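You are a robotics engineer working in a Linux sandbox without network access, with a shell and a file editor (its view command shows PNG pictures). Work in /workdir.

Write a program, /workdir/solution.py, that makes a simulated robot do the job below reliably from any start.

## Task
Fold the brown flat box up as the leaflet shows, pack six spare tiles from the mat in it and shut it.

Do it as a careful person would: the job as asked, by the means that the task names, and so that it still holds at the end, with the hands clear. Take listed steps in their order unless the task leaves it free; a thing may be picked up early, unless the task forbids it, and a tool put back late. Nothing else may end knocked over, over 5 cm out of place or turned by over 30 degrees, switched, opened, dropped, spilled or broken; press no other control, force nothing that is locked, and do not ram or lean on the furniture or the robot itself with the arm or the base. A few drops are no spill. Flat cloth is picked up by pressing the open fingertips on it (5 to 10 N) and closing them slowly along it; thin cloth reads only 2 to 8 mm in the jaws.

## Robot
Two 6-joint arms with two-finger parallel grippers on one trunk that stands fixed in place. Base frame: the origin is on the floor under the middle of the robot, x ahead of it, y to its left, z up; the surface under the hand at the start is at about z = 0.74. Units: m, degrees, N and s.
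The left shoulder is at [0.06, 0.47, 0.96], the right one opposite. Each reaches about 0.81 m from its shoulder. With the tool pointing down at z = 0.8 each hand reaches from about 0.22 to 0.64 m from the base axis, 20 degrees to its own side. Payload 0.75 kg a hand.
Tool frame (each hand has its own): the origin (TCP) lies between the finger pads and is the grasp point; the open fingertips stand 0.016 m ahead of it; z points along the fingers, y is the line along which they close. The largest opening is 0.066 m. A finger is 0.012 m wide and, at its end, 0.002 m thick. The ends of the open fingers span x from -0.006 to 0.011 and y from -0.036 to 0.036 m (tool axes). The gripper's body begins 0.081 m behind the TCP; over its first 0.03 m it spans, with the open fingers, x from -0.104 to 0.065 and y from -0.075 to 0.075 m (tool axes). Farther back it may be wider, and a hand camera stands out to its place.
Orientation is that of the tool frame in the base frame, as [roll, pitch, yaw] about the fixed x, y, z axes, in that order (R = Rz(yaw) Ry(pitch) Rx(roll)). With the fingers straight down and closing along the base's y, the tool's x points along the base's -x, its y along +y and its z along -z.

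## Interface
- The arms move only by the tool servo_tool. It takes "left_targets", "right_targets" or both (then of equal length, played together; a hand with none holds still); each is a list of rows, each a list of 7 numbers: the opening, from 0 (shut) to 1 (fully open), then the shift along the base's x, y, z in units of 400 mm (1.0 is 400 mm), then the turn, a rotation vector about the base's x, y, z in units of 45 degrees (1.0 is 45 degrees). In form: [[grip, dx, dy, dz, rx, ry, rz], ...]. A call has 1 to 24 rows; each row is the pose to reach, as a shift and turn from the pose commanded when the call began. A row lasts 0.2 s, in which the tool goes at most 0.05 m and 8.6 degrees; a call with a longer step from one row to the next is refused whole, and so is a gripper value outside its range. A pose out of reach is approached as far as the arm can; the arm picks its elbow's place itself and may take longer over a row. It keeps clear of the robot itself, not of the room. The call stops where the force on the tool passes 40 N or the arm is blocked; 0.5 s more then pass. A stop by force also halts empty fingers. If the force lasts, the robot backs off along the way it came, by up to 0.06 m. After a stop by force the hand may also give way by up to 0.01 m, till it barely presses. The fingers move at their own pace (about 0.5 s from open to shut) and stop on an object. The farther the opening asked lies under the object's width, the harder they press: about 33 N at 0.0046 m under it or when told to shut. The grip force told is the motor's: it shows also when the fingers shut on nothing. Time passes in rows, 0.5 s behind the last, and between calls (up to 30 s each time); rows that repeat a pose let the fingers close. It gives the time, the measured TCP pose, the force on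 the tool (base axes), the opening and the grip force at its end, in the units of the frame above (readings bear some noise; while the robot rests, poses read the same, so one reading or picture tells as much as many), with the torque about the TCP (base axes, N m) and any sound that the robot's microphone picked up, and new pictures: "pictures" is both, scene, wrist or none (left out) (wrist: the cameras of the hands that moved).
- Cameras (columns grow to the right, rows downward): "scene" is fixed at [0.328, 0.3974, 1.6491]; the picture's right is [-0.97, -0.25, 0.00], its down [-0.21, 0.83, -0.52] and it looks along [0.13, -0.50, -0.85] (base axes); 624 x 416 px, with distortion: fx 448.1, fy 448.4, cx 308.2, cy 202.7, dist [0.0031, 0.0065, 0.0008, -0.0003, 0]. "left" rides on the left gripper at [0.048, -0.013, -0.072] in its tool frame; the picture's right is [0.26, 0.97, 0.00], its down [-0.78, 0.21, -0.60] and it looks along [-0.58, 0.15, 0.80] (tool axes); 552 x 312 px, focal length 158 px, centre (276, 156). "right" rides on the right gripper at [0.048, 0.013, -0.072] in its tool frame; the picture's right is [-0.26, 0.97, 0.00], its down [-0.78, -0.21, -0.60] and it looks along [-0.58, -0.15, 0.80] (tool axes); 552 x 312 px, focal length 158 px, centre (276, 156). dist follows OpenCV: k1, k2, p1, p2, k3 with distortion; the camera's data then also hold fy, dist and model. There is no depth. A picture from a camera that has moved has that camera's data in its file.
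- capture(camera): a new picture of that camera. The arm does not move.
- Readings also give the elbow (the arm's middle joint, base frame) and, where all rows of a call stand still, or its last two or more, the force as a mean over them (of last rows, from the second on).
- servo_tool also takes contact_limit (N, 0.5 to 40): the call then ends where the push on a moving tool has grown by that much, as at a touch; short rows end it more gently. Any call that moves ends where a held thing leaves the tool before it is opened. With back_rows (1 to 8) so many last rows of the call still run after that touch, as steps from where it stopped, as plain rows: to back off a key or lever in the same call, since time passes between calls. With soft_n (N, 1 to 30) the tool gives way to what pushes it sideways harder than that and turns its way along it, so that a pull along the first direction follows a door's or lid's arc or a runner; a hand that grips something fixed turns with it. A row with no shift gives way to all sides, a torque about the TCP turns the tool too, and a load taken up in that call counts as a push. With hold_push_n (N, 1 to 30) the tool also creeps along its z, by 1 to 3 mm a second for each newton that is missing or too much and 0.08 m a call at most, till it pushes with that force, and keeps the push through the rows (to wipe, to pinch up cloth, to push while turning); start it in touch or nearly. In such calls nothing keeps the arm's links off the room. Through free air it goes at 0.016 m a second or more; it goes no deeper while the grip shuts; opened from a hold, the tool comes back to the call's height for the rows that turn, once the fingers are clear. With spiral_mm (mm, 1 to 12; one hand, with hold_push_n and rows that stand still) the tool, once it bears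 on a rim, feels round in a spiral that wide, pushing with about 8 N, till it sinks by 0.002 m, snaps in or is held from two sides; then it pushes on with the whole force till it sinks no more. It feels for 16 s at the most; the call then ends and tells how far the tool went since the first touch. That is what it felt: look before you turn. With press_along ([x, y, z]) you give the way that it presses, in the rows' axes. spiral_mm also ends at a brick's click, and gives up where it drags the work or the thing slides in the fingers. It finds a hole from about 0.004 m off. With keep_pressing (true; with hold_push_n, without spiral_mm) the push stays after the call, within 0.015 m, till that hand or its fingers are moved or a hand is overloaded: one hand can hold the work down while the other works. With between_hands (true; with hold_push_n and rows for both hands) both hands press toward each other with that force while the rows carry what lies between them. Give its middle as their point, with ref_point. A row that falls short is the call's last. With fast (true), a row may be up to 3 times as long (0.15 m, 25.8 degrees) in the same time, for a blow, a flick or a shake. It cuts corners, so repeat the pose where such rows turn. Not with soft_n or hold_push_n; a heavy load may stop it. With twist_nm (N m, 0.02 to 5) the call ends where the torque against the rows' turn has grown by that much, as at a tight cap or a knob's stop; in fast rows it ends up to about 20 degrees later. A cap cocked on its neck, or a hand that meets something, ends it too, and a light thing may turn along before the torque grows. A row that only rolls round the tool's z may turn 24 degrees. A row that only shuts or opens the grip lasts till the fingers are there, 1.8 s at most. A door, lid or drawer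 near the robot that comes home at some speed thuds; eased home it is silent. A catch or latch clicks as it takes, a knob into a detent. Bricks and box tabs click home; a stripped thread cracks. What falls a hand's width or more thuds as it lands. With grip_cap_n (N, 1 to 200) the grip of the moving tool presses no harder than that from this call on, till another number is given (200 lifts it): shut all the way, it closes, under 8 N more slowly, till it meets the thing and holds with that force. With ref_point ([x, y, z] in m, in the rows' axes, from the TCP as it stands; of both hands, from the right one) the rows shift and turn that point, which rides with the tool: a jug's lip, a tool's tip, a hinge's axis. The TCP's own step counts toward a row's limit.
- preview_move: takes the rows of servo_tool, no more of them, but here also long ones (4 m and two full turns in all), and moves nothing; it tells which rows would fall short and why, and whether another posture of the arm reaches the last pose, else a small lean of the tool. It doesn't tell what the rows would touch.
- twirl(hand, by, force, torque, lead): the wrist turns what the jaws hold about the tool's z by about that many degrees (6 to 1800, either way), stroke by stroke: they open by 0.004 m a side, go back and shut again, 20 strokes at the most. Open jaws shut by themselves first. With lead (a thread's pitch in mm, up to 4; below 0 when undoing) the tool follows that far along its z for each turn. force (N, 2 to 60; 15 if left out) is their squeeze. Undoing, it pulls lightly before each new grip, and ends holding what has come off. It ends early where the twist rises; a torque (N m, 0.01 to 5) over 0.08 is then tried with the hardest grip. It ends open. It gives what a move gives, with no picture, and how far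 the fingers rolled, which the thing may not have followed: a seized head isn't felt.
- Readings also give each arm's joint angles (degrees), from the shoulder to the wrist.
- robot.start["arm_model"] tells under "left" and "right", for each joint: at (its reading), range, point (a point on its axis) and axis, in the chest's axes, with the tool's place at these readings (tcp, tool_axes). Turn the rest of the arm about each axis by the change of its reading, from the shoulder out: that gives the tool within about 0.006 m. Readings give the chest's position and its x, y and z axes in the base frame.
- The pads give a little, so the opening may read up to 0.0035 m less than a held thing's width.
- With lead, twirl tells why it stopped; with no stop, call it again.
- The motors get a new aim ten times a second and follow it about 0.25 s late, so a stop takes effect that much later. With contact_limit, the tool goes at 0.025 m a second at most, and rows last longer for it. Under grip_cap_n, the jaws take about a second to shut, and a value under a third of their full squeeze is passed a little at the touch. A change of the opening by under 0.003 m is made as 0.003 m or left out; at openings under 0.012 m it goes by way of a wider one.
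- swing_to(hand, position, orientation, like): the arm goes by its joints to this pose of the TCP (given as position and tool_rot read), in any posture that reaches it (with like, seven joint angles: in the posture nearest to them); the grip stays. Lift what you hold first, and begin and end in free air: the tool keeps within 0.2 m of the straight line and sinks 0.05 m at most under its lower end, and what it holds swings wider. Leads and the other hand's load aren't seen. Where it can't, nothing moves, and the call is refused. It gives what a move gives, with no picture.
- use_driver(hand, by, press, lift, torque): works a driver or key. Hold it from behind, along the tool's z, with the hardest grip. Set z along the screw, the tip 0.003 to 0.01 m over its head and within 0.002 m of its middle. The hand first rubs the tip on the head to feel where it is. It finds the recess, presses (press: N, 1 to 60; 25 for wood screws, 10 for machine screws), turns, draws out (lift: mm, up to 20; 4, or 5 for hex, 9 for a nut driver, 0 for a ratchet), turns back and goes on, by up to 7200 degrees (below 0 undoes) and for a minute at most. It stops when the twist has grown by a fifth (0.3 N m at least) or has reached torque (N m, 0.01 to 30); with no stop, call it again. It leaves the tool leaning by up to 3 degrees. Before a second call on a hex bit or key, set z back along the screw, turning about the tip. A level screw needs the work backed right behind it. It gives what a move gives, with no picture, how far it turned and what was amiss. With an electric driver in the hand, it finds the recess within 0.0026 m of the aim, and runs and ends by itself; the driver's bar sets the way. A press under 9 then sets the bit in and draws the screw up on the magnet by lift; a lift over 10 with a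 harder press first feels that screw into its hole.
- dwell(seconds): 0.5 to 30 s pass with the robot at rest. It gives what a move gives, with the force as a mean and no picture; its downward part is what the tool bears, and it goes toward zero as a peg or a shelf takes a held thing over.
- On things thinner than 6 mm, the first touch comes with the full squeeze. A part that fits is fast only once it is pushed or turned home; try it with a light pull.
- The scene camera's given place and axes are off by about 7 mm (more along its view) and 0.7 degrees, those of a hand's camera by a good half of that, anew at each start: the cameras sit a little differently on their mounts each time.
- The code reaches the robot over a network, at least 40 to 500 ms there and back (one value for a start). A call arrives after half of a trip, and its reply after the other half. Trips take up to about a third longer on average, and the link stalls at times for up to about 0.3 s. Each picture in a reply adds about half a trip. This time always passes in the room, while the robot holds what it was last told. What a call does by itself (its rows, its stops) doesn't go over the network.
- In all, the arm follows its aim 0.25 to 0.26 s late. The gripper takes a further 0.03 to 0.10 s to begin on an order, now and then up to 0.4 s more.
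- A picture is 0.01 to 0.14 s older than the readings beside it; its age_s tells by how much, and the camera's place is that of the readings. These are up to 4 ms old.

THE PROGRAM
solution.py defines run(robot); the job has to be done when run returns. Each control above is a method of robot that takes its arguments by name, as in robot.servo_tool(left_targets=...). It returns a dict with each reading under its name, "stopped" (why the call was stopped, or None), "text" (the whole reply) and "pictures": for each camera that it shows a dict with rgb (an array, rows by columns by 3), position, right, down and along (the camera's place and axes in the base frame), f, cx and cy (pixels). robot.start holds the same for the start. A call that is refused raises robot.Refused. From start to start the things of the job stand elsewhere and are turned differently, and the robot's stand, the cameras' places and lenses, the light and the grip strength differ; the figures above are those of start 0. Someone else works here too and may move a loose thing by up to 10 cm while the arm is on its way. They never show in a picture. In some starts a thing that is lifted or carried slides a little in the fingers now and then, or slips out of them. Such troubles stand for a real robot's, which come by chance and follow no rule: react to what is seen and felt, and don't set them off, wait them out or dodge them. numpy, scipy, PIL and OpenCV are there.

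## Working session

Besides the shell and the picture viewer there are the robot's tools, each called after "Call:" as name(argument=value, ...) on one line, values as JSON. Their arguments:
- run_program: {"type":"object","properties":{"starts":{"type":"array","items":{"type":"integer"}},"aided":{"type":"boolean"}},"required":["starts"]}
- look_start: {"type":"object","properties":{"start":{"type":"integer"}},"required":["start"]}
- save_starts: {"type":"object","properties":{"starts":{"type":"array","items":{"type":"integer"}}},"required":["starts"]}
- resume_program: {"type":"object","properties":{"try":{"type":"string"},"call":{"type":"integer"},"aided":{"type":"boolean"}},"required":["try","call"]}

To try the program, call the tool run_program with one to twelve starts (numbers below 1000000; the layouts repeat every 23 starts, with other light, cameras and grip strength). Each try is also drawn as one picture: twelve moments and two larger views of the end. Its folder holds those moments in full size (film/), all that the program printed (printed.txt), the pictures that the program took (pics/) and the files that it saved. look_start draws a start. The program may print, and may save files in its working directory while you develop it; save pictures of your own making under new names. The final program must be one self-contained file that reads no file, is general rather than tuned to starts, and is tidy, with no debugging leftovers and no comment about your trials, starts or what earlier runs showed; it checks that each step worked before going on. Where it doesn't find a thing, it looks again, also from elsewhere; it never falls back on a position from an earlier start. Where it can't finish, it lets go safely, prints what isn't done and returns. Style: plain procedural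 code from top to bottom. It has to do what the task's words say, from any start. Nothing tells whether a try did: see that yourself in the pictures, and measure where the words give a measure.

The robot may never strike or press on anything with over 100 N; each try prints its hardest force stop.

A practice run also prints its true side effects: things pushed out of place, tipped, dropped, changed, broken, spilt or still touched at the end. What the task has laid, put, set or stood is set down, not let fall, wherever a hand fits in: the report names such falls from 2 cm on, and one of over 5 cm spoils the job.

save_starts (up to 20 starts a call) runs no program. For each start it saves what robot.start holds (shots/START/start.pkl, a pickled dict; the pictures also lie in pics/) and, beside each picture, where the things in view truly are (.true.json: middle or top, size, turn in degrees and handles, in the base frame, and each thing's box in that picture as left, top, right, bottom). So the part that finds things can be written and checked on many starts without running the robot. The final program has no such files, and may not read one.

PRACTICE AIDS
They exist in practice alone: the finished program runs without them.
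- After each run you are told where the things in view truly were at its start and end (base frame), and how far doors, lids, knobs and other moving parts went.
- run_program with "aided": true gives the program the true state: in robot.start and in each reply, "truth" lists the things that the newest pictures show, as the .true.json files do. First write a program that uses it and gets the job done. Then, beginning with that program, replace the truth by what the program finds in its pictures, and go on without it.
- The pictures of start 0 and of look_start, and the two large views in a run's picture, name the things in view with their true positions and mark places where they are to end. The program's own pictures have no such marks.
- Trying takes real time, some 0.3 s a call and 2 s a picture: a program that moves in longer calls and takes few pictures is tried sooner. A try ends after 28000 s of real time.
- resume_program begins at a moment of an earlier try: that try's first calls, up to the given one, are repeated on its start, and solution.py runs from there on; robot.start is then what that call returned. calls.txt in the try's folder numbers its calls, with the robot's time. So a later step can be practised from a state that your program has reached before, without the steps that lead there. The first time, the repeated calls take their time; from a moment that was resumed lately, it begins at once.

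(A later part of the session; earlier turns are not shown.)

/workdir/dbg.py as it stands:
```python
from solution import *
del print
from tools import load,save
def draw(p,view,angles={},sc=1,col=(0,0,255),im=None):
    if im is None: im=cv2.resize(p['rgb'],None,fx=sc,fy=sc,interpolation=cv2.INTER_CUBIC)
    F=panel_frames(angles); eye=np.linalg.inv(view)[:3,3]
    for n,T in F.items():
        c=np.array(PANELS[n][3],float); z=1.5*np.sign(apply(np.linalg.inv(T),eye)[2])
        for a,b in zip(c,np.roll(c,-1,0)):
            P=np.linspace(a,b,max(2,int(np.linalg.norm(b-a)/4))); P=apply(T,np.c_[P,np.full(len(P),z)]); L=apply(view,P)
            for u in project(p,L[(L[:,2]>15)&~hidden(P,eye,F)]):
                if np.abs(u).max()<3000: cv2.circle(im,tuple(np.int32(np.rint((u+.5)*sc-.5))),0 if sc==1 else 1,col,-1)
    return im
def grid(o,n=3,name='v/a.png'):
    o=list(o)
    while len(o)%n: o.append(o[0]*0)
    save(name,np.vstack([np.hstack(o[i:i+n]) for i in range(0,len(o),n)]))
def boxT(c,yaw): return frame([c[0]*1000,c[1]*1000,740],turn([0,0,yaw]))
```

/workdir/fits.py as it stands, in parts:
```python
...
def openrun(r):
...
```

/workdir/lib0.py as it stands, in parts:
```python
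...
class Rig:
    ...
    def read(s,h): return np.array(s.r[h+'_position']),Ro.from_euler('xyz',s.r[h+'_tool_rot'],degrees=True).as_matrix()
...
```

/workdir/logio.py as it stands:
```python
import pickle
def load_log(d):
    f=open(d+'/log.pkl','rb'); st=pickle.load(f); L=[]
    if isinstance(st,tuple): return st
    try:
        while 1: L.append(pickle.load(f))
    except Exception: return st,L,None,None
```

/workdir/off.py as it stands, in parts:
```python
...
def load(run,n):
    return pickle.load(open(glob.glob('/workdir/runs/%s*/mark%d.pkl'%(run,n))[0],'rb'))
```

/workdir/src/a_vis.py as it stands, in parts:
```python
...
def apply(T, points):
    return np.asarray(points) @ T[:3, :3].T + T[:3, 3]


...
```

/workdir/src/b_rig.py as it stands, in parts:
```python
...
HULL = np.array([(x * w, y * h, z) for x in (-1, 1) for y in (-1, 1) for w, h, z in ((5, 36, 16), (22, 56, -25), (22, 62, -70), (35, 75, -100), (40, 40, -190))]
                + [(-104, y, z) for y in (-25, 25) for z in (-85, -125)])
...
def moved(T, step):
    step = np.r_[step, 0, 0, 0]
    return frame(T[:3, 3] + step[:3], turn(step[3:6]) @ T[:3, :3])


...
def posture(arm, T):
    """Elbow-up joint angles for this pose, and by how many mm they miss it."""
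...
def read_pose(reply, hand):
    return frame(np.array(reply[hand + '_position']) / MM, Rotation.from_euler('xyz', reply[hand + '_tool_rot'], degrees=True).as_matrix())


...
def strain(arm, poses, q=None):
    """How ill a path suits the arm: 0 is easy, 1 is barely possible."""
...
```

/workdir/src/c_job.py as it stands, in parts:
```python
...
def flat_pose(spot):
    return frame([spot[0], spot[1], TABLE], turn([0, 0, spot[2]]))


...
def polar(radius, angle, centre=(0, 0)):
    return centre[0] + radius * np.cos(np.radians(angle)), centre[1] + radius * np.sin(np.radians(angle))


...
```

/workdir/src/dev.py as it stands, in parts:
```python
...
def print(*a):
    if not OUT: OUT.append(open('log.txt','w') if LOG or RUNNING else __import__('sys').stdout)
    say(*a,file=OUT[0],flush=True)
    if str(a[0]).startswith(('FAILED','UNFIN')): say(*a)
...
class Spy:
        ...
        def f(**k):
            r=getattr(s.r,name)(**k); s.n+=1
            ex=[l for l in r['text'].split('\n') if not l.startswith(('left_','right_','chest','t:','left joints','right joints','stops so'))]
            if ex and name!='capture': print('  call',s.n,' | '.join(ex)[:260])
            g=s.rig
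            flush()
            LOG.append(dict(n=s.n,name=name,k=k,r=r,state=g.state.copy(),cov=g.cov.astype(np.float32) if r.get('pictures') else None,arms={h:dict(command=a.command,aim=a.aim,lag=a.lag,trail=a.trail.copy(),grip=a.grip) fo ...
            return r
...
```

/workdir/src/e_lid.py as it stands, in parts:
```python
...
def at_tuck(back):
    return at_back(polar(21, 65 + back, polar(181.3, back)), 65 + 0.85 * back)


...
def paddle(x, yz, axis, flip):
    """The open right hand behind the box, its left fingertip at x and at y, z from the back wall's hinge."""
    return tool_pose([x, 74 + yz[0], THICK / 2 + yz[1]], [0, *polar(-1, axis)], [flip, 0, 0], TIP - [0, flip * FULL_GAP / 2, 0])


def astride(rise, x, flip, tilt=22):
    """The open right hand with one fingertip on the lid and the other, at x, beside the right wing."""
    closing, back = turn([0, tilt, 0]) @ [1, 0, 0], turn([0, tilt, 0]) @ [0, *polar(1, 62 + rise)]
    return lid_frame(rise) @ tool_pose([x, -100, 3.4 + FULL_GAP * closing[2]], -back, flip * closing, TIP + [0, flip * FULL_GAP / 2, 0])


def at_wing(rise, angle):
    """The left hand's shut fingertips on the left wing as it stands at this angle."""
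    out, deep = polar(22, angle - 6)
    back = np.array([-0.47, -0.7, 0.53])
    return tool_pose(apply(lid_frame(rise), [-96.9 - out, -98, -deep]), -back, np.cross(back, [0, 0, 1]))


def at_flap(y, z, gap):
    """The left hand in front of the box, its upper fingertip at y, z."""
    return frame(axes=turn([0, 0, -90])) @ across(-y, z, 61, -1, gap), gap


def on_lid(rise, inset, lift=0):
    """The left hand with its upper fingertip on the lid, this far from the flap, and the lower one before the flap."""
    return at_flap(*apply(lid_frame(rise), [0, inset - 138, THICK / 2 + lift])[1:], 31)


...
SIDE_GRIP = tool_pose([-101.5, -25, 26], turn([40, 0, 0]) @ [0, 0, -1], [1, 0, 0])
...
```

```bash
cd /workdir && grep -B12 -A8 "MISHAP 508" runs/095_start108/log.txt | cut -c1-260; echo; awk '/MISHAP 1002/,0' runs/095_start100/log.txt | grep -v "miss {" | cut -c1-260
```

```text
480 t742 lean F [0 2 6] gap 39.8/1 tip [-51 -63  40] fearL=114(79) rim=72(58) inner=8(10) fearR=109(84) sideR=84(81) sideL=83(84) box[ 0 -1]+0 t0
   miss {'left': array([ 0.3, -2.3, -5.5])} {'left': array([  1.4,  -7.5, -18.3])}
   miss {'left': array([ 0.3,  0.7, -0.3])} {'left': array([  1.6,  -9.8, -22. ])}
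483 t744 lean F [-2  5  7] gap 40.5/2 tip [-50 -65  33] fearL=110(79) rim=90(58) front=88(45) fearR=104(84) sideR=90(81) sideL=91(84) box[ 0 -1]+0 t0
486 t746 gripping F [0 6 6] gap 29.6/8 tip [-49 -69  35] fearL=95(79) rim=95(58) front=83(45) fearR=90(84) box[ 0 -1]+0 t0
496 t761 down F [0 0 5] gap 54.7/0 tip [ 56 -65  35] fearR=89(100) fearL=89(100) rim=91(85) front=84(82) inner=25(21) sideR=91(91) sideL=91(91) box[2 0]+0 t0
498 t762 down F [-1 -1  5] gap 47.3/0 tip [ 55 -65  27] rim=87(85) inner=41(21) box[1 1]+0 t0
  call 499 stopped in row 2 (left hand): the held thing left the tool; the commanded pose is now the measured one
501 t766 down F [0 0 2] gap 35.7/1 tip [ 57 -64  13] rim=98(85) front=88(82) inner=46(21) box[1 2]-1 t1
503 t768 down F [1 0 9] gap 35.0/0 tip [ 57 -66   4] inner=52(21) box[1 2]+0 t1
505 t770 squeezed F [ 7 10 13] gap 24.1/22 tip [ 56 -70   4] rim=94(85) inner=65(21) box[0 3]-1 t0
  call 508 right hand out of reach, approached as far as the arm can: row 9 (row 9: the arm would meet the other arm; short by 0.001 m and 3.0 degrees)
MISHAP 508 a move was cut short: out of reach
  call 509 left hand out of reach, approached as far as the arm can: row 1 (row 1: the arm would meet the other arm; short by 0.013 m and 1.0 degrees)
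MISHAP 509 a move was cut short: out of reach
   FIX 524 inner 102 21
   FIX 525 inner 102 21
   miss {'left': array([ 0.8, -0.8, -0.6])} {'left': array([0., 0., 0.])}
542 t834 lean F [ 0 -6  1] gap 34.7/0 tip [ -51 -133   24] inner=101(10) front=89(45) rim=78(58) fearR=90(84) sideL=88(88) box[2 4]-1 t0
   miss {'left': array([ 0.5, -1.1, -1.4])} {'left': array([0., 0., 0.])}
544 t835 lean F [ 0 -5  2] gap 34.7/0 tip [ -51 -113   36]  box[2 4]-1 t0

MISHAP 1002 sabotage lid
   FIX 1018 wingR 70 60
   FIX 1018 tuck 60 70
[(0.0, 0, 0, 0.49), (0.0, 20, 0, 0.53), (-0.4, 48, -2, 0.57), (16.7, 52, 36, 0.78), (15.1, 50, 40, 0.75), (0.0, 65, 50, 0.51), (2.4, 90, 64, 0.67), (7.5, 89, 89, 0.74), (4.5, 90, 86, 0.65)]
1018 t1822 lid seen 52 36 F [ 0  0 -2] gap 66.0/0 tip [ 96 -69 130] wingR=70(60) bearR=86(83) tuck=60(70) lid=39(36) box[ 0 -7]-1 t0
   FIX 1021 wingR 70 60
   FIX 1028 wingR 70 60
1028 t1840 moved F [ 0 -1 -2] gap 61.6/0 tip [101   1  80] back=49(52) box[-1 -4]+0 t0
1037 t1863 held F [-2 -3 17] gap 2.0/27 tip [-99 -24  28] wingR=70(66) bearL=87(82) box[-3 -5]-1 t0
1045 t1885 leaned F [-3  2  0] gap 65.8/1 tip [ 99   8 122] wingR=69(71) box[ 0 -1]-1 t0
   FIX 1048 tuck 60 71
   FIX 1048 lid 54 38
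   FIX 1053 wingL 63 49
   FIX 1053 tuck 60 70
   FIX 1053 lid 54 40
   FIX 1053 back 75 85
1055 t1902 left off F [-1  1 -2] gap 65.6/0 tip [ 97   8 121] wingL=63(49) tuck=60(70) lid=54(40) back=75(85) box[-6  5]+2 t0
1059 t1906 wings 54 55 F [ 0  6 -2] gap 0.0/21 tip [-111    5  118]  box[-6  5]+2 t0
1062 t1908 wings 54 75 F [-1  7 -2] gap 0.0/21 tip [-107    2  116] wingL=65(49) wingR=83(71) box[-6  5]+2 t0
1068 t1913 wings 54 92 F [-7  6  0] gap 0.0/21 tip [-102    2  116] wingL=73(49) wingR=114(71) box[-8  3]+2 t0
1074 t1918 wings 47 92 F [-8 -1  1] gap 0.0/21 tip [-102   -4  102] wingR=116(71) back=78(85) box[-9  4]+3 t0
  call 1076 stopped in row 3 (right hand): the force on the tool passed its limit at 45 N (the readings are from after the stop); the commanded pose is now the measured one
MISHAP 1076 a move was cut short: stopped in row 3 (right hand): the force on the tool passed its limit at 45 N (the readings are from after the stop); the commanded pose is now the measured one
   FIX 1093 wingR 70 60
   FIX 1093 tuck 60 70
[(0.0, 0, 0, 0.53), (0.0, 20, 0, 0.54), (5.4, 51, 4, 0.62), (21.1, 54, 31, 0.82), (20.7, 49, 39, 0.81), (1.1, 66, 58, 0.58), (7.4, 91, 67, 0.71), (12.5, 94, 84, 0.76), (9.5, 90, 84, 0.72)]
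1093 t1965 lid seen 54 31 F [ 0  0 -2] gap 65.6/0 tip [ 78 -78 129] rim=88(87) inner=91(93) wingR=70(60) bearR=87(83) lid=38(31) box[  2 -10]+0 t0
   FIX 1097 wingR 70 60
   FIX 1103 wingR 70 60
1103 t1983 moved F [ 0 -1 -2] gap 61.6/0 tip [101   3  81] back=48(54) box[-3 -4]+2 t0
1114 t2006 held F [ 1  8 14] gap 2.0/27 tip [-99 -26  26] wingR=70(65) bearL=86(82) box[-5  1]+1 t0
1123 t2030 leaned F [-4  2  0] gap 65.8/1 tip [102  10 119] wingR=70(71) bearL=88(82) box[-2  2]+0 t0
   FIX 1126 tuck 60 74
   FIX 1126 lid 54 38
   FIX 1131 tuck 60 80
   FIX 1131 lid 54 40
   FIX 1131 back 75 85
   FIX box 1131 [-4.7  7.8] 6.409017697327329 (67, 0.5548127798873198)
1133 t2046 left off F [-1  1 -2] gap 65.8/0 tip [ 93  12 120] wingL=63(64) tuck=60(80) lid=54(40) rim=93(87) back=75(85) box[-5  8]+6 t0
1137 t2050 wings 54 55 F [ 0 -1 -2] gap 0.0/22 tip [-111    5  115]  box[-5  8]+6 t0
1140 t2052 wings 54 75 F [-2  9 -2] gap 0.0/22 tip [-106    3  113] wingR=79(70) box[-4 10]+5 t0
1146 t2057 wings 54 92 F [-8  3  0] gap 0.0/21 tip [-101    1  113] wingL=65(64) wingR=117(70) box[-9 10]+7 t0
1152 t2062 wings 47 92 F [-8 -6  9] gap 0.0/21 tip [-100   -5  105] wingL=61(64) back=78(85) box[-12   9]+8 t0
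1158 t2068 wings 40 92 F [-10  -8  11] gap 0.0/21 tip [-107   -9   91] wingL=46(64) wingR=121(70) lid=58(40) rim=82(87) box[-13   8]+8 t0
1161 t2070 e33 -0.9 F [-15   3  11] gap 0.0/21 tip [-107  -12   84] wingL=32(64) lid=64(40) rim=78(87) box[-15   6]+9 t0
1165 t2075 e19 F [ 0 -1 -2] gap 0.0/22 tip [-132  -22   89] wingR=123(87) wingL=20(87) lid=69(69) inner=101(93) box[-12   3]+14 t1
   NOFIT 1168 (45, 0.3940313233264189)
1173 t2089 left on F [ -4 -11   7] gap 30.4/0 tip [  5 -58  90] tuck=60(68) lid=69(65) back=90(90) wingL=17(87) box[  4 -16]-1 t1
1180 t2099 backstop F [-4 18 -3] gap 65.6/0 tip [ 3 93 33] lid=72(65) wingL=13(87) wingR=90(87) box[  3 -19]-1 t0
1186 t2104 e20 F [ 0 -3  0] gap 31.2/1 tip [ -1 -47  78] tuck=112(68) lid=68(65) wingL=16(87) box[-9 -9]-2 t0
1190 t2107 e15 F [-5 -9  4] gap 31.9/3 tip [ -2 -48  68] lid=74(65) wingL=8(87) box[-9 -9]-2 t0
1194 t2110 e10 F [ -7 -10   5] gap 31.7/3 tip [ -2 -49  60] lid=78(65) wingL=3(87) box[-9 -9]-2 t0
1197 t2113 shifted F [4 7 2] gap 46.2/2 tip [ -1 -66  55] tuck=96(68) box[-12  -6]-2 t0
  call 1198 left hand out of reach, approached as far as the arm can: row 6 (row 6: the arm would meet the robot's body; short by 0.007 m and 1.0 degrees)
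MISHAP 1198 a move was cut short: out of reach
  call 1199 left hand out of reach, approached as far as the arm can: row 1 (row 1: the arm would meet the robot's body; short by 0.011 m and 1.0 degrees)
MISHAP 1199 a move was cut short: out of reach
  call 1200 left hand out of reach, approached as far as the arm can: row 1 (row 1: the arm would meet the robot's body; short by 0.01 m and 1.0 degrees)
MISHAP 1200 a move was cut short: out of reach
  call 1201 left hand out of reach, approached as far as the arm can: row 1 (row 1: the arm would meet the robot's body; short by 0.011 m and 1.0 degrees)
MISHAP 1201 a move was cut short: out of reach
FAILED shutting the lid a move was cut short: out of reach
MARK 1201 t2119
  call 1202 left hand out of reach, approached as far as the arm can: row 1 (row 1: the arm would meet the robot's body; short by 0.011 m and 1.0 degrees)
MISHAP 1202 a move was cut short: out of reach
  call 1203 left hand out of reach, approached as far as the arm can: row 1 (row 1: the arm would meet the robot's body; short by 0.011 m and 1.0 degrees)
MISHAP 1203 a move was cut short: out of reach
  call 1204 left hand out of reach, approached as far as the arm can: row 1 (row 1: the arm would meet the robot's body; short by 0.011 m and 1.0 degrees)
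MISHAP 1204 a move was cut short: out of reach
  call 1205 left hand out of reach, approached as far as the arm can: row 1 (row 1: the arm would meet the robot's body; short by 0.011 m and 1.0 degrees)
MISHAP 1205 a move was cut short: out of reach
  call 1206 left hand out of reach, approached as far as the arm can: row 1 (row 1: the arm would meet the robot's body; short by 0.011 m and 1.0 degrees)
MISHAP 1206 a move was cut short: out of reach
  call 1207 left hand out of reach, approached as far as the arm can: row 1 (row 1: the arm would meet the robot's body; short by 0.011 m and 1.0 degrees)
MISHAP 1207 a move was cut short: out of reach
  call 1208 left hand out of reach, approached as far as the arm can: row 1 (row 1: the arm would meet the robot's body; short by 0.011 m and 1.0 degrees)
MISHAP 1208 a move was cut short: out of reach
  call 1209 left hand out of reach, approached as far as the arm can: row 1 (row 1: the arm would meet the robot's body; short by 0.011 m and 1.0 degrees)
MISHAP 1209 a move was cut short: out of reach
MARK 1209 end
```

```bash
cd /workdir; cat > t20.py <<'E'
from fits import *
for run,ns in (('095_start108',(507,508,509,510)),('095_start100',(1197,1198,1199,1200))):
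    rig,L=openrun(run)
    for e in L:
        if e['n'] in ns:
            r=e['r']; print(e['n'],'t',r['t'],'stopped',r['stopped'],{k:(len(v),(np.array(v[0][1:4])*400).round(1),(np.array(v[-1][1:4])*400).round(1)) for k,v in e['k'].items() if 'targets' in k},r['left_position'],r['right_position'])
            print('   ',[l for l in r['text'].split('\n') if 'reach' in l or 'command' in l])
E
python3 t20.py
```

```text
507 t 774.4 stopped None {'left_targets': (5, array([-7.8,  6.2, 10.2]), array([-32.5,  34.1,  51.2]))} [0.3625, -0.0817, 0.8195] [0.2999, -0.1573, 0.76]
    []
508 t 776.8 stopped None {'right_targets': (16, array([ 2.7, -0.9,  0.4]), array([-0.3, -4. ,  1.3]))} [0.3621, -0.0816, 0.8199] [0.2997, -0.1522, 0.7603]
    ['right hand out of reach, approached as far as the arm can: row 9 (row 9: the arm would meet the other arm; short by 0.001 m and 3.0 degrees)']
509 t 778.2 stopped None {'left_targets': (4, array([ 1.9, -7.1, 10.7]), array([ 1.9, -7.1, 10.7]))} [0.3622, -0.0818, 0.82] [0.2997, -0.1521, 0.7603]
    ['left hand out of reach, approached as far as the arm can: row 1 (row 1: the arm would meet the other arm; short by 0.013 m and 1.0 degrees)']
510 t 779.6 stopped None {'left_targets': (4, array([ 1.8, -8. , 24.8]), array([ 1.8, -8. , 24.8]))} [0.3638, -0.088, 0.8412] [0.2997, -0.152, 0.7603]
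    []Traceback (most recent call last):
  File "/workdir/t20.py", line 6, in <module>
    r=e['r']; print(e['n'],'t',r['t'],'stopped',r['stopped'],{k:(len(v),(np.array(v[0][1:4])*400).round(1),(np.array(v[-1][1:4])*400).round(1)) for k,v in e['k'].items() if 'targets' in k},r['left_position'],r['right_position'])
                               ~^^^^^
KeyError: 't'
```

```bash
cd /workdir && awk '/MISHAP 888/,0' runs/095_start109/log.txt | grep -v -E "^ferry|miss \{" | cut -c1-250 | sed -E 's/ box\[.*//; s/the commanded pose.*//; s/F \[/[/'
```

```text
MISHAP 888 sabotage
902  slot  3 seen [(-52, 37), (20, -12), (57, 36), (5, 40)] true [(53, 38, 12, 0), (-53, 38, 12, 0), (3, 42, 12, 0), (17, -8, 12, 180)]
917 t1793 gripped [1 0 1] gap 44.2/23 tip [19 -9  5] 
   tile [ 365.9 -212.9   32.1    1.5]
SABOTAGE None
922 t1803 lowered [-1  0  1] gap 44.2/23 tip [ 59 -17   7] 
929  slot  4 seen [(60, -20), (-54, 37), (56, 38), (4, 40)] true [(51, 38, 12, 0), (-55, 37, 12, 0), (1, 41, 12, 0), (57, -17, 12, 180)]
946 t1847 gripped [-1  0  8] gap 44.2/22 tip [-278 -329   13] 
   tile [432.  215.  -38.7   8. ]
951 t1858 lowered [ 0 -4  3] gap 44.2/22 tip [ -74 -160    4] 
965 t1884 gripped [2 1 2] gap 44.2/23 tip [ -75 -160    5] 
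   tile [ 360.   -37.  -146.     1.5]
SABOTAGE (40, 5)
MISHAP 969 sabotage
988  slot  4 seen [(-54, 37), (61, -20), (4, 40), (57, 38)] true [(53, 40, 12, 0), (-53, 38, 12, 0), (3, 42, 12, 0), (59, -16, 12, 180), (44, 5, 30, 0)]
1007 t1957 gripped [ 2 -3  3] gap 44.2/22 tip [-361 -341   15] 
   tile [492.  275.   39.2   8. ]
1013 t1970 lowered [-1 -2  7] gap 44.2/23 tip [ -72 -156    6] 
1026 t1995 gripped [0 0 5] gap 44.2/23 tip [ -73 -159    5] 
   tile [ 359.   -36.  -146.4    1.5]
SABOTAGE None
1031 t2006 lowered [ 2  1 11] gap 44.2/23 tip [  1 -19   9] 
1038  slot  3 seen [(-52, 37), (68, 39), (6, 40), (3, -21), (69, -19)] true [(63, 40, 12, 0), (-55, 37, 12, 0), (1, 41, 12, 0), (65, -18, 12, 180), (33, -7, 33, 90), (0, -19, 12, 0)]
1055 t2052 gripped [ 9  1 31] gap 0.0/26 tip [59 38 20] 
   tile [ 354.9 -279.2   39.1    1.5]
1061  slot  2 seen [(75, -20), (-23, -33), (24, 37), (-76, 37), (18, -11, 'U'), (-35, 41)] true [(22, 39, 12, 0), (-71, 37, 12, 0), (-26, 42, 12, 0), (75, -17, 12, 180), (16, -7, 25, 90), (-22, -30, 12, 0)]
1078 t2101 gripped [ 5  0 26] gap 45.5/19 tip [16 38 20] 
   tile [ 384.8 -253.2   36.8    1.5]
1083 t2109 lowered [-1  0  2] gap 0.0/0 tip [54 39  6] 
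1089  slot  2 seen [(74, -20), (-24, -33), (14, 37), (-84, 39), (-36, 43), (18, -11, 'U')] true [(11, 40, 12, 0), (-82, 39, 12, 0), (-37, 44, 12, 0), (71, -17, 12, 180), (14, -6, 25, 90), (-26, -30, 12, 0)]
1106 t2154 gripped [ 5 -1 23] gap 44.0/23 tip [ 7 39 20] 
   tile [ 400.1 -243.9   33.6    1.5]
  call 1109 stopped in row 1 (right hand): the held thing left the tool; 
1110 t2162 lowered [11 -1 36] gap 0.0/25 tip [51 41 20] 
1116  slot  1 seen [(77, 39), (76, -20), (-22, -33), (-32, 43), (-83, 39), (20, -11, 'U')] true [(73, 41, 12, 0), (-80, 39, 12, 0), (-34, 44, 12, 0), (72, -17, 12, 180), (16, -7, 25, 90), (-24, -29, 12, 0)]
1134 t2207 gripped [0 1 4] gap 44.2/23 tip [64 40  9] bearR=66(84)
   tile [ 359.7 -274.2   34.7    1.5]
1138 t2216 lowered [-1  0 10] gap 44.2/23 tip [57 40  9] 
1144  slot  0 seen [(-21, -33), (57, 28), (76, -20), (-31, 42), (-81, 38), (21, -10, 'U')] true [(55, 31, 12, 0), (-78, 39, 12, 0), (-32, 44, 12, 0), (75, -17, 12, 180), (18, -7, 25, 90), (-21, -30, 12, 0)]
1161 t2259 gripped [0 0 6] gap 44.2/22 tip [56 30  7] 
   tile [ 361.7 -260.5   36.5    1.5]
1164 t2265 lowered [ 1 -1  8] gap 44.2/23 tip [54 40  7] 
1171  slot  1 seen [(55, 38), (76, -20), (-22, -34), (-32, 42), (-83, 38), (20, -11, 'U')] true [(53, 41, 12, 0), (-78, 39, 12, 0), (-33, 44, 12, 0), (75, -17, 12, 180), (17, -6, 25, 90), (-22, -30, 12, 0)]
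1185 t2307 gripped [11  0 23] gap 34.3/21 tip [-35  43  20] 
   tile [ 438.9 -222.4   36.6    1.5]
1192  slot  1 seen [(55, 37), (74, -21), (-22, -33), (-32, 41), (-84, 38), (21, -11, 'U')] true [(51, 41, 12, 0), (-84, 38, 12, 0), (-36, 42, 12, 0), (70, -18, 12, 180), (15, -8, 25, 90), (-25, -30, 12, 0)]
1208 t2356 gripped [ 4 -1 21] gap 38.9/21 tip [-39  42  20] 
   tile [ 449.8 -214.2   37.5    1.5]
1214  slot  1 seen [(57, 38), (-21, -33), (73, -22), (-33, 41), (-84, 38), (22, -12, 'U')] true [(52, 41, 12, 0), (-84, 38, 12, 0), (-36, 43, 12, 0), (69, -18, 12, 180), (17, -7, 25, 90), (-24, -30, 12, 0)]
1232 t2403 gripped [12  0 20] gap 38.5/22 tip [-39  43  21] 
   tile [ 458.9 -208.    37.8    1.5]
1239  slot  1 seen [(58, 38), (-20, -34), (75, -21), (-34, 41), (-82, 38), (17, -6, 'U')] true [(52, 40, 12, 0), (-84, 38, 12, 0), (-38, 41, 12, 0), (69, -18, 12, 180), (17, -8, 25, 90), (-23, -30, 12, 0)]
1255 t2449 gripped [ 7  0 17] gap 43.8/23 tip [-39  42  20] 
   tile [ 468.3 -200.4   38.6    1.5]
  call 1256 stopped in row 3 (right hand): the held thing left the tool; 
MISHAP 1256 a move was cut short: stopped in row 3 (right hand): the held thing left the tool; 
1275 t2492 moved [ 1  0 -2] gap 61.6/0 tip [102  -1  81] 
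1278  slot  1 seen [(-18, -33), (58, 38), (76, -21), (-34, 41), (-82, 38), (18, -6, 'U')] true [(56, 40, 12, 0), (-80, 38, 12, 0), (-35, 42, 12, 0), (74, -18, 12, 180), (22, -7, 25, 90), (-19, -30, 12, 0)]
1293 t2530 gripped [ 9 -2 22] gap 39.8/23 tip [-36  42  20] 
   tile [ 438.1 -226.7   36.6    1.5]
1300  slot  1 seen [(59, 38), (-17, -33), (74, -21), (-33, 41), (-83, 38), (18, -5, 'U')] true [(54, 40, 12, 0), (-83, 38, 12, 0), (-37, 42, 12, 0), (69, -17, 12, 180), (20, -7, 25, 90), (-20, -29, 12, 0)]
1317 t2579 gripped [ 5  0 18] gap 0.0/23 tip [-39  40  21] 
   tile [ 445.6 -221.1   37.     1.5]
   NOFIT 1322 (99, 0.4018521640360281)
1324  slot  1 seen [(64, 34), (72, -25), (-34, 37), (-12, -36), (-85, 35), (21, -8, 'U')] true [(63, 36, 12, 0), (-81, 36, 12, 0), (-34, 38, 12, 0), (74, -23, 12, 180), (28, -10, 25, 90), (-12, -33, 12, 0)]
1341 t2625 gripped [11  0 24] gap 33.0/21 tip [-36  37  21] 
   tile [ 482.4 -193.9   40.4    1.5]
1347  slot  0 seen [(67, 36), (76, -23), (-8, -34), (-31, 39), (-83, 37), (23, -5, 'U')] true [(60, 38, 12, 0), (-85, 36, 12, 0), (-37, 39, 12, 0), (69, -21, 12, 180), (22, -8, 25, 90), (-14, -32, 12, 0)]
1365 t2675 gripped [ 5  0 26] gap 0.0/14 tip [56 38 21] 
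   tile [ 428.9 -239.    40.6    1.5]
1371  slot  0 seen [(-6, -34), (76, -23), (-82, 37), (18, 38), (-31, 39), (31, -11, 'U')] true [(15, 41, 12, 0), (-81, 38, 12, 0), (-31, 41, 12, 0), (73, -21, 12, 180), (28, -7, 25, 90), (-9, -30, 12, 0)]
1387 t2721 gripped [10 -2 21] gap 39.6/23 tip [11 41 21] 
   tile [ 464.  -212.2   39.3    1.5]
1393  slot  0 seen [(-7, -34), (75, -24), (14, 38), (-83, 38), (-35, 40), (23, -5, 'U')] true [(9, 40, 12, 0), (-83, 38, 12, 0), (-38, 40, 12, 0), (70, -21, 12, 180), (25, -7, 25, 90), (-9, -31, 12, 0)]
1413 t2773 gripped [-2  0 17] gap 44.2/23 tip [14 36  3] 
   tile [ 474.9 -205.3   40.8    1.5]
1418 t2784 lowered [0 0 0] gap 44.2/23 tip [56 39  5] 
1424  slot  1 seen [(53, 40), (-9, -34), (77, -26), (-33, 40), (-82, 37), (36, -37, 'U')] true [(51, 42, 12, 0), (-79, 36, 12, 0), (-34, 41, 12, 0), (76, -24, 12, 180), (34, -32, 25, 90), (-9, -32, 12, 0)]
1438 t2827 gripped [ 5  0 17] gap 0.0/4 tip [-35  41  21] 
   tile [ 499.8 -176.3   41.9    1.5]
   NOFIT 1444 (97, 0.44238279870551717)
1446  slot  1 seen [(65, 39), (-2, -35), (-32, 39), (77, -27), (-82, 36)] true [(60, 40, 12, 0), (-82, 35, 12, 0), (-36, 39, 12, 0), (73, -24, 12, 180), (35, -33, 25, 90), (-4, -34, 12, 0)]
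MISHAP 1450 the left hand cannot reach the work
1469 t2893 moved [ 1  0 -3] gap 62.3/0 tip [102  -1  79] 
1473  slot  1 seen [(-3, -34), (-32, 41), (75, -25), (63, 42), (-84, 39)] true [(62, 43, 12, 0), (-79, 38, 12, 0), (-33, 42, 12, 0), (74, -22, 12, 180), (37, -31, 25, 90), (-3, -30, 12, 0)]
1489 t2933 gripped [ 8  0 20] gap 44.4/20 tip [-37  42  21] 
   tile [ 438.  -229.7   35.6    1.5]
  call 1490 stopped in row 3 (right hand): the held thing left the tool; 
MISHAP 1490 a move was cut short: stopped in row 3 (right hand): the held thing left the tool; 
1505  slot  1 seen [(-2, -34), (-34, 41), (77, -25), (64, 42), (-84, 38), (40, -40, 'U')] true [(62, 43, 12, 0), (-80, 38, 12, 0), (-35, 42, 12, 0), (75, -21, 12, 180), (38, -30, 25, 90), (-2, -31, 12, 0)]
1521 t2992 gripped [ 6 -1 24] gap 44.4/20 tip [-39  41  20] 
   tile [ 442.4 -226.1   36.1    1.5]
  call 1522 stopped in row 3 (right hand): the held thing left the tool; 
MISHAP 1522 a move was cut short: stopped in row 3 (right hand): the held thing left the tool; 
FAILED packing the tiles a move was cut short: stopped in row 3 (right hand): the held thing left the tool; 
MARK 1522 t2994
MARK 1526 end
```

```bash
cd /workdir && cat > t21.py <<'E'
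from fits import *
import re
for d in sorted(glob.glob('runs/09[45]_*')):
    txt=open(d+'/log.txt').read()
    m=re.findall(r'^(\d+) t\d+ shifted',txt,re.M)
    if not m: continue
    n=int(m[-1]); st,L,s,c=load_log(d); rig=pickle.load(open(d+'/mark%d.pkl'%n,'rb'))
    e=[e for e in L if e['n']>n and 'left_position' in e['r']][0]
    T=read_pose(e['r'],'left'); C=e['arms']['left']['command']
    h=apply(T,HULL); hc=apply(C,HULL); k=np.argmin(np.maximum(h[:,0]-180,h[:,2]-840))
    print(d[5:],rig.state[[0,1,5]].round(),T[:3,3].round(),'hull',h[k].round(),HULL[k],'cmd',hc[k].round(),'wrist',apply(T,[0,0,-190]).round(),'OOR' if 'reach' in e['r']['text'] else '')
E
python3 t21.py; grep -h "out of reach, app" runs/0[789]*/log.txt | sed -E 's/.*call [0-9]+ //; s/out of reach, approached as far as the arm can//; s/row [0-9]+//g; s/short by.*//' | sort | uniq -c
```

```text
094_start50 [ 341. -168. -139.] [ 288. -109.  784.] hull [189. -44. 836.] [  35   75 -100] cmd [187. -40. 820.] wrist [232. -37. 950.] 
094_start56 [ 337. -172. -140.] [ 278. -104.  779.] hull [181. -34. 830.] [  35   75 -100] cmd [178. -30. 809.] wrist [214. -43. 947.] 
094_start57 [ 335. -179. -142.] [ 286. -114.  785.] hull [192. -41. 837.] [  35   75 -100] cmd [191. -40. 826.] wrist [232. -41. 952.] 
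094_start58 [ 335. -159. -140.] [ 278. -114.  813.] hull [180. -41. 855.] [  35   75 -100] cmd [175. -30. 816.] wrist [216. -29. 971.] 
094_start60 [ 344. -169. -141.] [ 295. -100.  780.] hull [195. -35. 832.] [  35   75 -100] cmd [191. -29. 811.] wrist [235. -34. 947.] 
094_start63 [ 342. -172. -140.] [ 285. -113.  783.] hull [188. -40. 828.] [  35   75 -100] cmd [186. -34. 808.] wrist [219. -44. 947.] 
094_start65 [ 335. -178. -133.] [ 284. -115.  783.] hull [178. -67. 840.] [  35   75 -100] cmd [177. -64. 829.] wrist [224. -55. 952.] 
094_start68 [ 347. -168.  217.] [305. -89. 780.] hull [207. -24. 835.] [  35   75 -100] cmd [204. -19. 815.] wrist [248. -28. 950.] 
095_start100 [ 332. -164. -125.] [ 273. -117.  802.] hull [189. -83. 835.] [ 22  62 -70] cmd [183. -75. 789.] wrist [201. -62. 969.] OOR
095_start101 [ 344. -170.  220.] [ 299. -100.  781.] hull [197. -42. 836.] [  35   75 -100] cmd [195. -38. 821.] wrist [243. -34. 950.] 
095_start104 [ 344. -175. -139.] [ 284. -122.  789.] hull [186. -51. 838.] [  35   75 -100] cmd [185. -44. 817.] wrist [225. -47. 954.] 
095_start107 [ 338. -172. -137.] [ 275. -115.  783.] hull [171. -58. 835.] [  35   75 -100] cmd [169. -55. 819.] wrist [213. -49. 950.] 
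095_start108 [ 342. -165. -140.] [ 289. -109.  785.] hull [189. -42. 834.] [  35   75 -100] cmd [189. -39. 823.] wrist [230. -34. 949.] 
095_start110 [ 343. -169. -140.] [ 294. -104.  784.] hull [194. -42. 837.] [  35   75 -100] cmd [191. -38. 826.] wrist [237. -35. 952.] 
095_start112 [ 337. -162. -139.] [287. -99. 783.] hull [187. -38. 838.] [  35   75 -100] cmd [185. -37. 828.] wrist [233. -29. 951.] 
095_start113 [ 343. -168.  220.] [ 284. -110.  788.] hull [185. -41. 837.] [  35   75 -100] cmd [184. -37. 817.] wrist [225. -37. 953.] 
095_start92 [ 344. -162.  218.] [298. -98. 787.] hull [201. -29. 839.] [  35   75 -100] cmd [200. -25. 819.] wrist [245. -24. 954.] 
095_start95 [ 338. -165. -133.] [ 281. -107.  785.] hull [174. -54. 838.] [  35   75 -100] cmd [172. -49. 817.] wrist [215. -45. 953.] 
095_start98 [ 345. -171.  222.] [ 287. -112.  786.] hull [187. -48. 838.] [  35   75 -100] cmd [184. -43. 816.] wrist [229. -41. 952.] 
      1 left hand :  (: the arm would meet the other arm; 
     12 left hand :  (: the arm would meet the robot's body; 
      1 right hand :  (: the arm would meet the other arm; 
      3 right hand :  (: the arm would meet the robot's body; 
```

```bash
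cd /workdir && cat > t22.py <<'E'
from fits import *
rig=pickle.load(open('runs/095_start92/mark890.pkl','rb'))
Lp={'side':SIDE_GRIP,'sideup':moved(SIDE_GRIP,[0,0,55]),'w20':at_wing(56,20),'w92':at_wing(56,92),'w35':at_wing(35,92),'onlid':on_lid(20,-25,40)[0],'press':at_flap(-51,30,46)[0],'away':at_flap(-75,120,46)[0]}
Rp={'tuck0':at_tuck(0),'tuck76':at_tuck(76),'pad':paddle(70,polar(250,35),75,-1),'ast':astride(54,134,-1),'ast19':astride(19,106,-1,18),'behind':paddle(-33,(4,30),62,-1)}
for spot in ((352,-168,222),(340,-172,222),(360,-168,222),(360,-168,219),(364,-168,220),(370,-178,216),(370,-178,224)):
    B=flat_pose(spot); s=''
    for hand,P in (('left',Lp),('right',Rp)):
        for k,T in P.items():
            q,m=posture(rig.arms[hand],B@T); s+=' %s %.2f(%d)'%(k,strain(rig.arms[hand],[B@T]),q[2])
    print(spot,s,apply(B@Lp['press'],HULL)[:,0].min().round())
print(rig.arms['left'].limits)
E
python3 t22.py
```

```text
(352, -168, 222)  side 0.31(74) sideup 0.25(74) w20 0.28(67) w92 0.26(72) w35 0.26(79) onlid 0.21(65) press 0.34(66) away 0.20(73) tuck0 0.32(67) tuck76 0.12(95) pad 0.13(92) ast 0.15(139) ast19 0.14(135) behind 0.18(96) 187.0
(340, -172, 222)  side 0.31(75) sideup 0.23(75) w20 0.27(69) w92 0.25(74) w35 0.25(81) onlid 0.21(65) press 0.54(67) away 0.20(73) tuck0 0.28(72) tuck76 0.12(98) pad 0.12(95) ast 0.16(141) ast19 0.15(137) behind 0.17(99) 175.0
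(360, -168, 222)  side 0.32(72) sideup 0.28(73) w20 0.30(65) w92 0.27(70) w35 0.27(78) onlid 0.21(64) press 0.35(65) away 0.20(72) tuck0 0.35(64) tuck76 0.12(94) pad 0.13(89) ast 0.15(137) ast19 0.14(133) behind 0.18(94) 195.0
(360, -168, 219)  side 0.37(71) sideup 0.50(71) w20 0.34(60) w92 0.30(66) w35 0.30(74) onlid 0.20(66) press 0.34(67) away 0.19(73) tuck0 0.30(70) tuck76 0.12(93) pad 0.12(94) ast 0.15(139) ast19 0.14(134) behind 0.18(96) 201.0
(364, -168, 220)  side 0.34(71) sideup 0.42(71) w20 0.34(60) w92 0.30(67) w35 0.29(74) onlid 0.21(65) press 0.35(66) away 0.20(72) tuck0 0.33(66) tuck76 0.12(93) pad 0.13(91) ast 0.15(138) ast19 0.14(133) behind 0.18(94) 203.0
(370, -178, 216)  side 2.16(64) sideup 4.12(64) w20 0.57(46) w92 0.42(55) w35 0.39(64) onlid 0.22(61) press 0.39(62) away 0.21(69) tuck0 0.28(72) tuck76 0.13(93) pad 0.12(96) ast 0.16(139) ast19 0.14(135) behind 0.18(97) 219.0
(370, -178, 224)  side 0.37(68) sideup 0.27(68) w20 0.32(62) w92 0.29(68) w35 0.29(75) onlid 0.24(58) press 0.43(59) away 0.22(66) tuck0 0.46(55) tuck76 0.12(94) pad 0.14(83) ast 0.14(135) ast19 0.13(132) behind 0.19(90) 200.0
[[-175.  175.]
 [-104.   70.]
 [   2.  178.]
 [-175.  175.]
 [-105.  126.]
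 [-175.  175.]]
```

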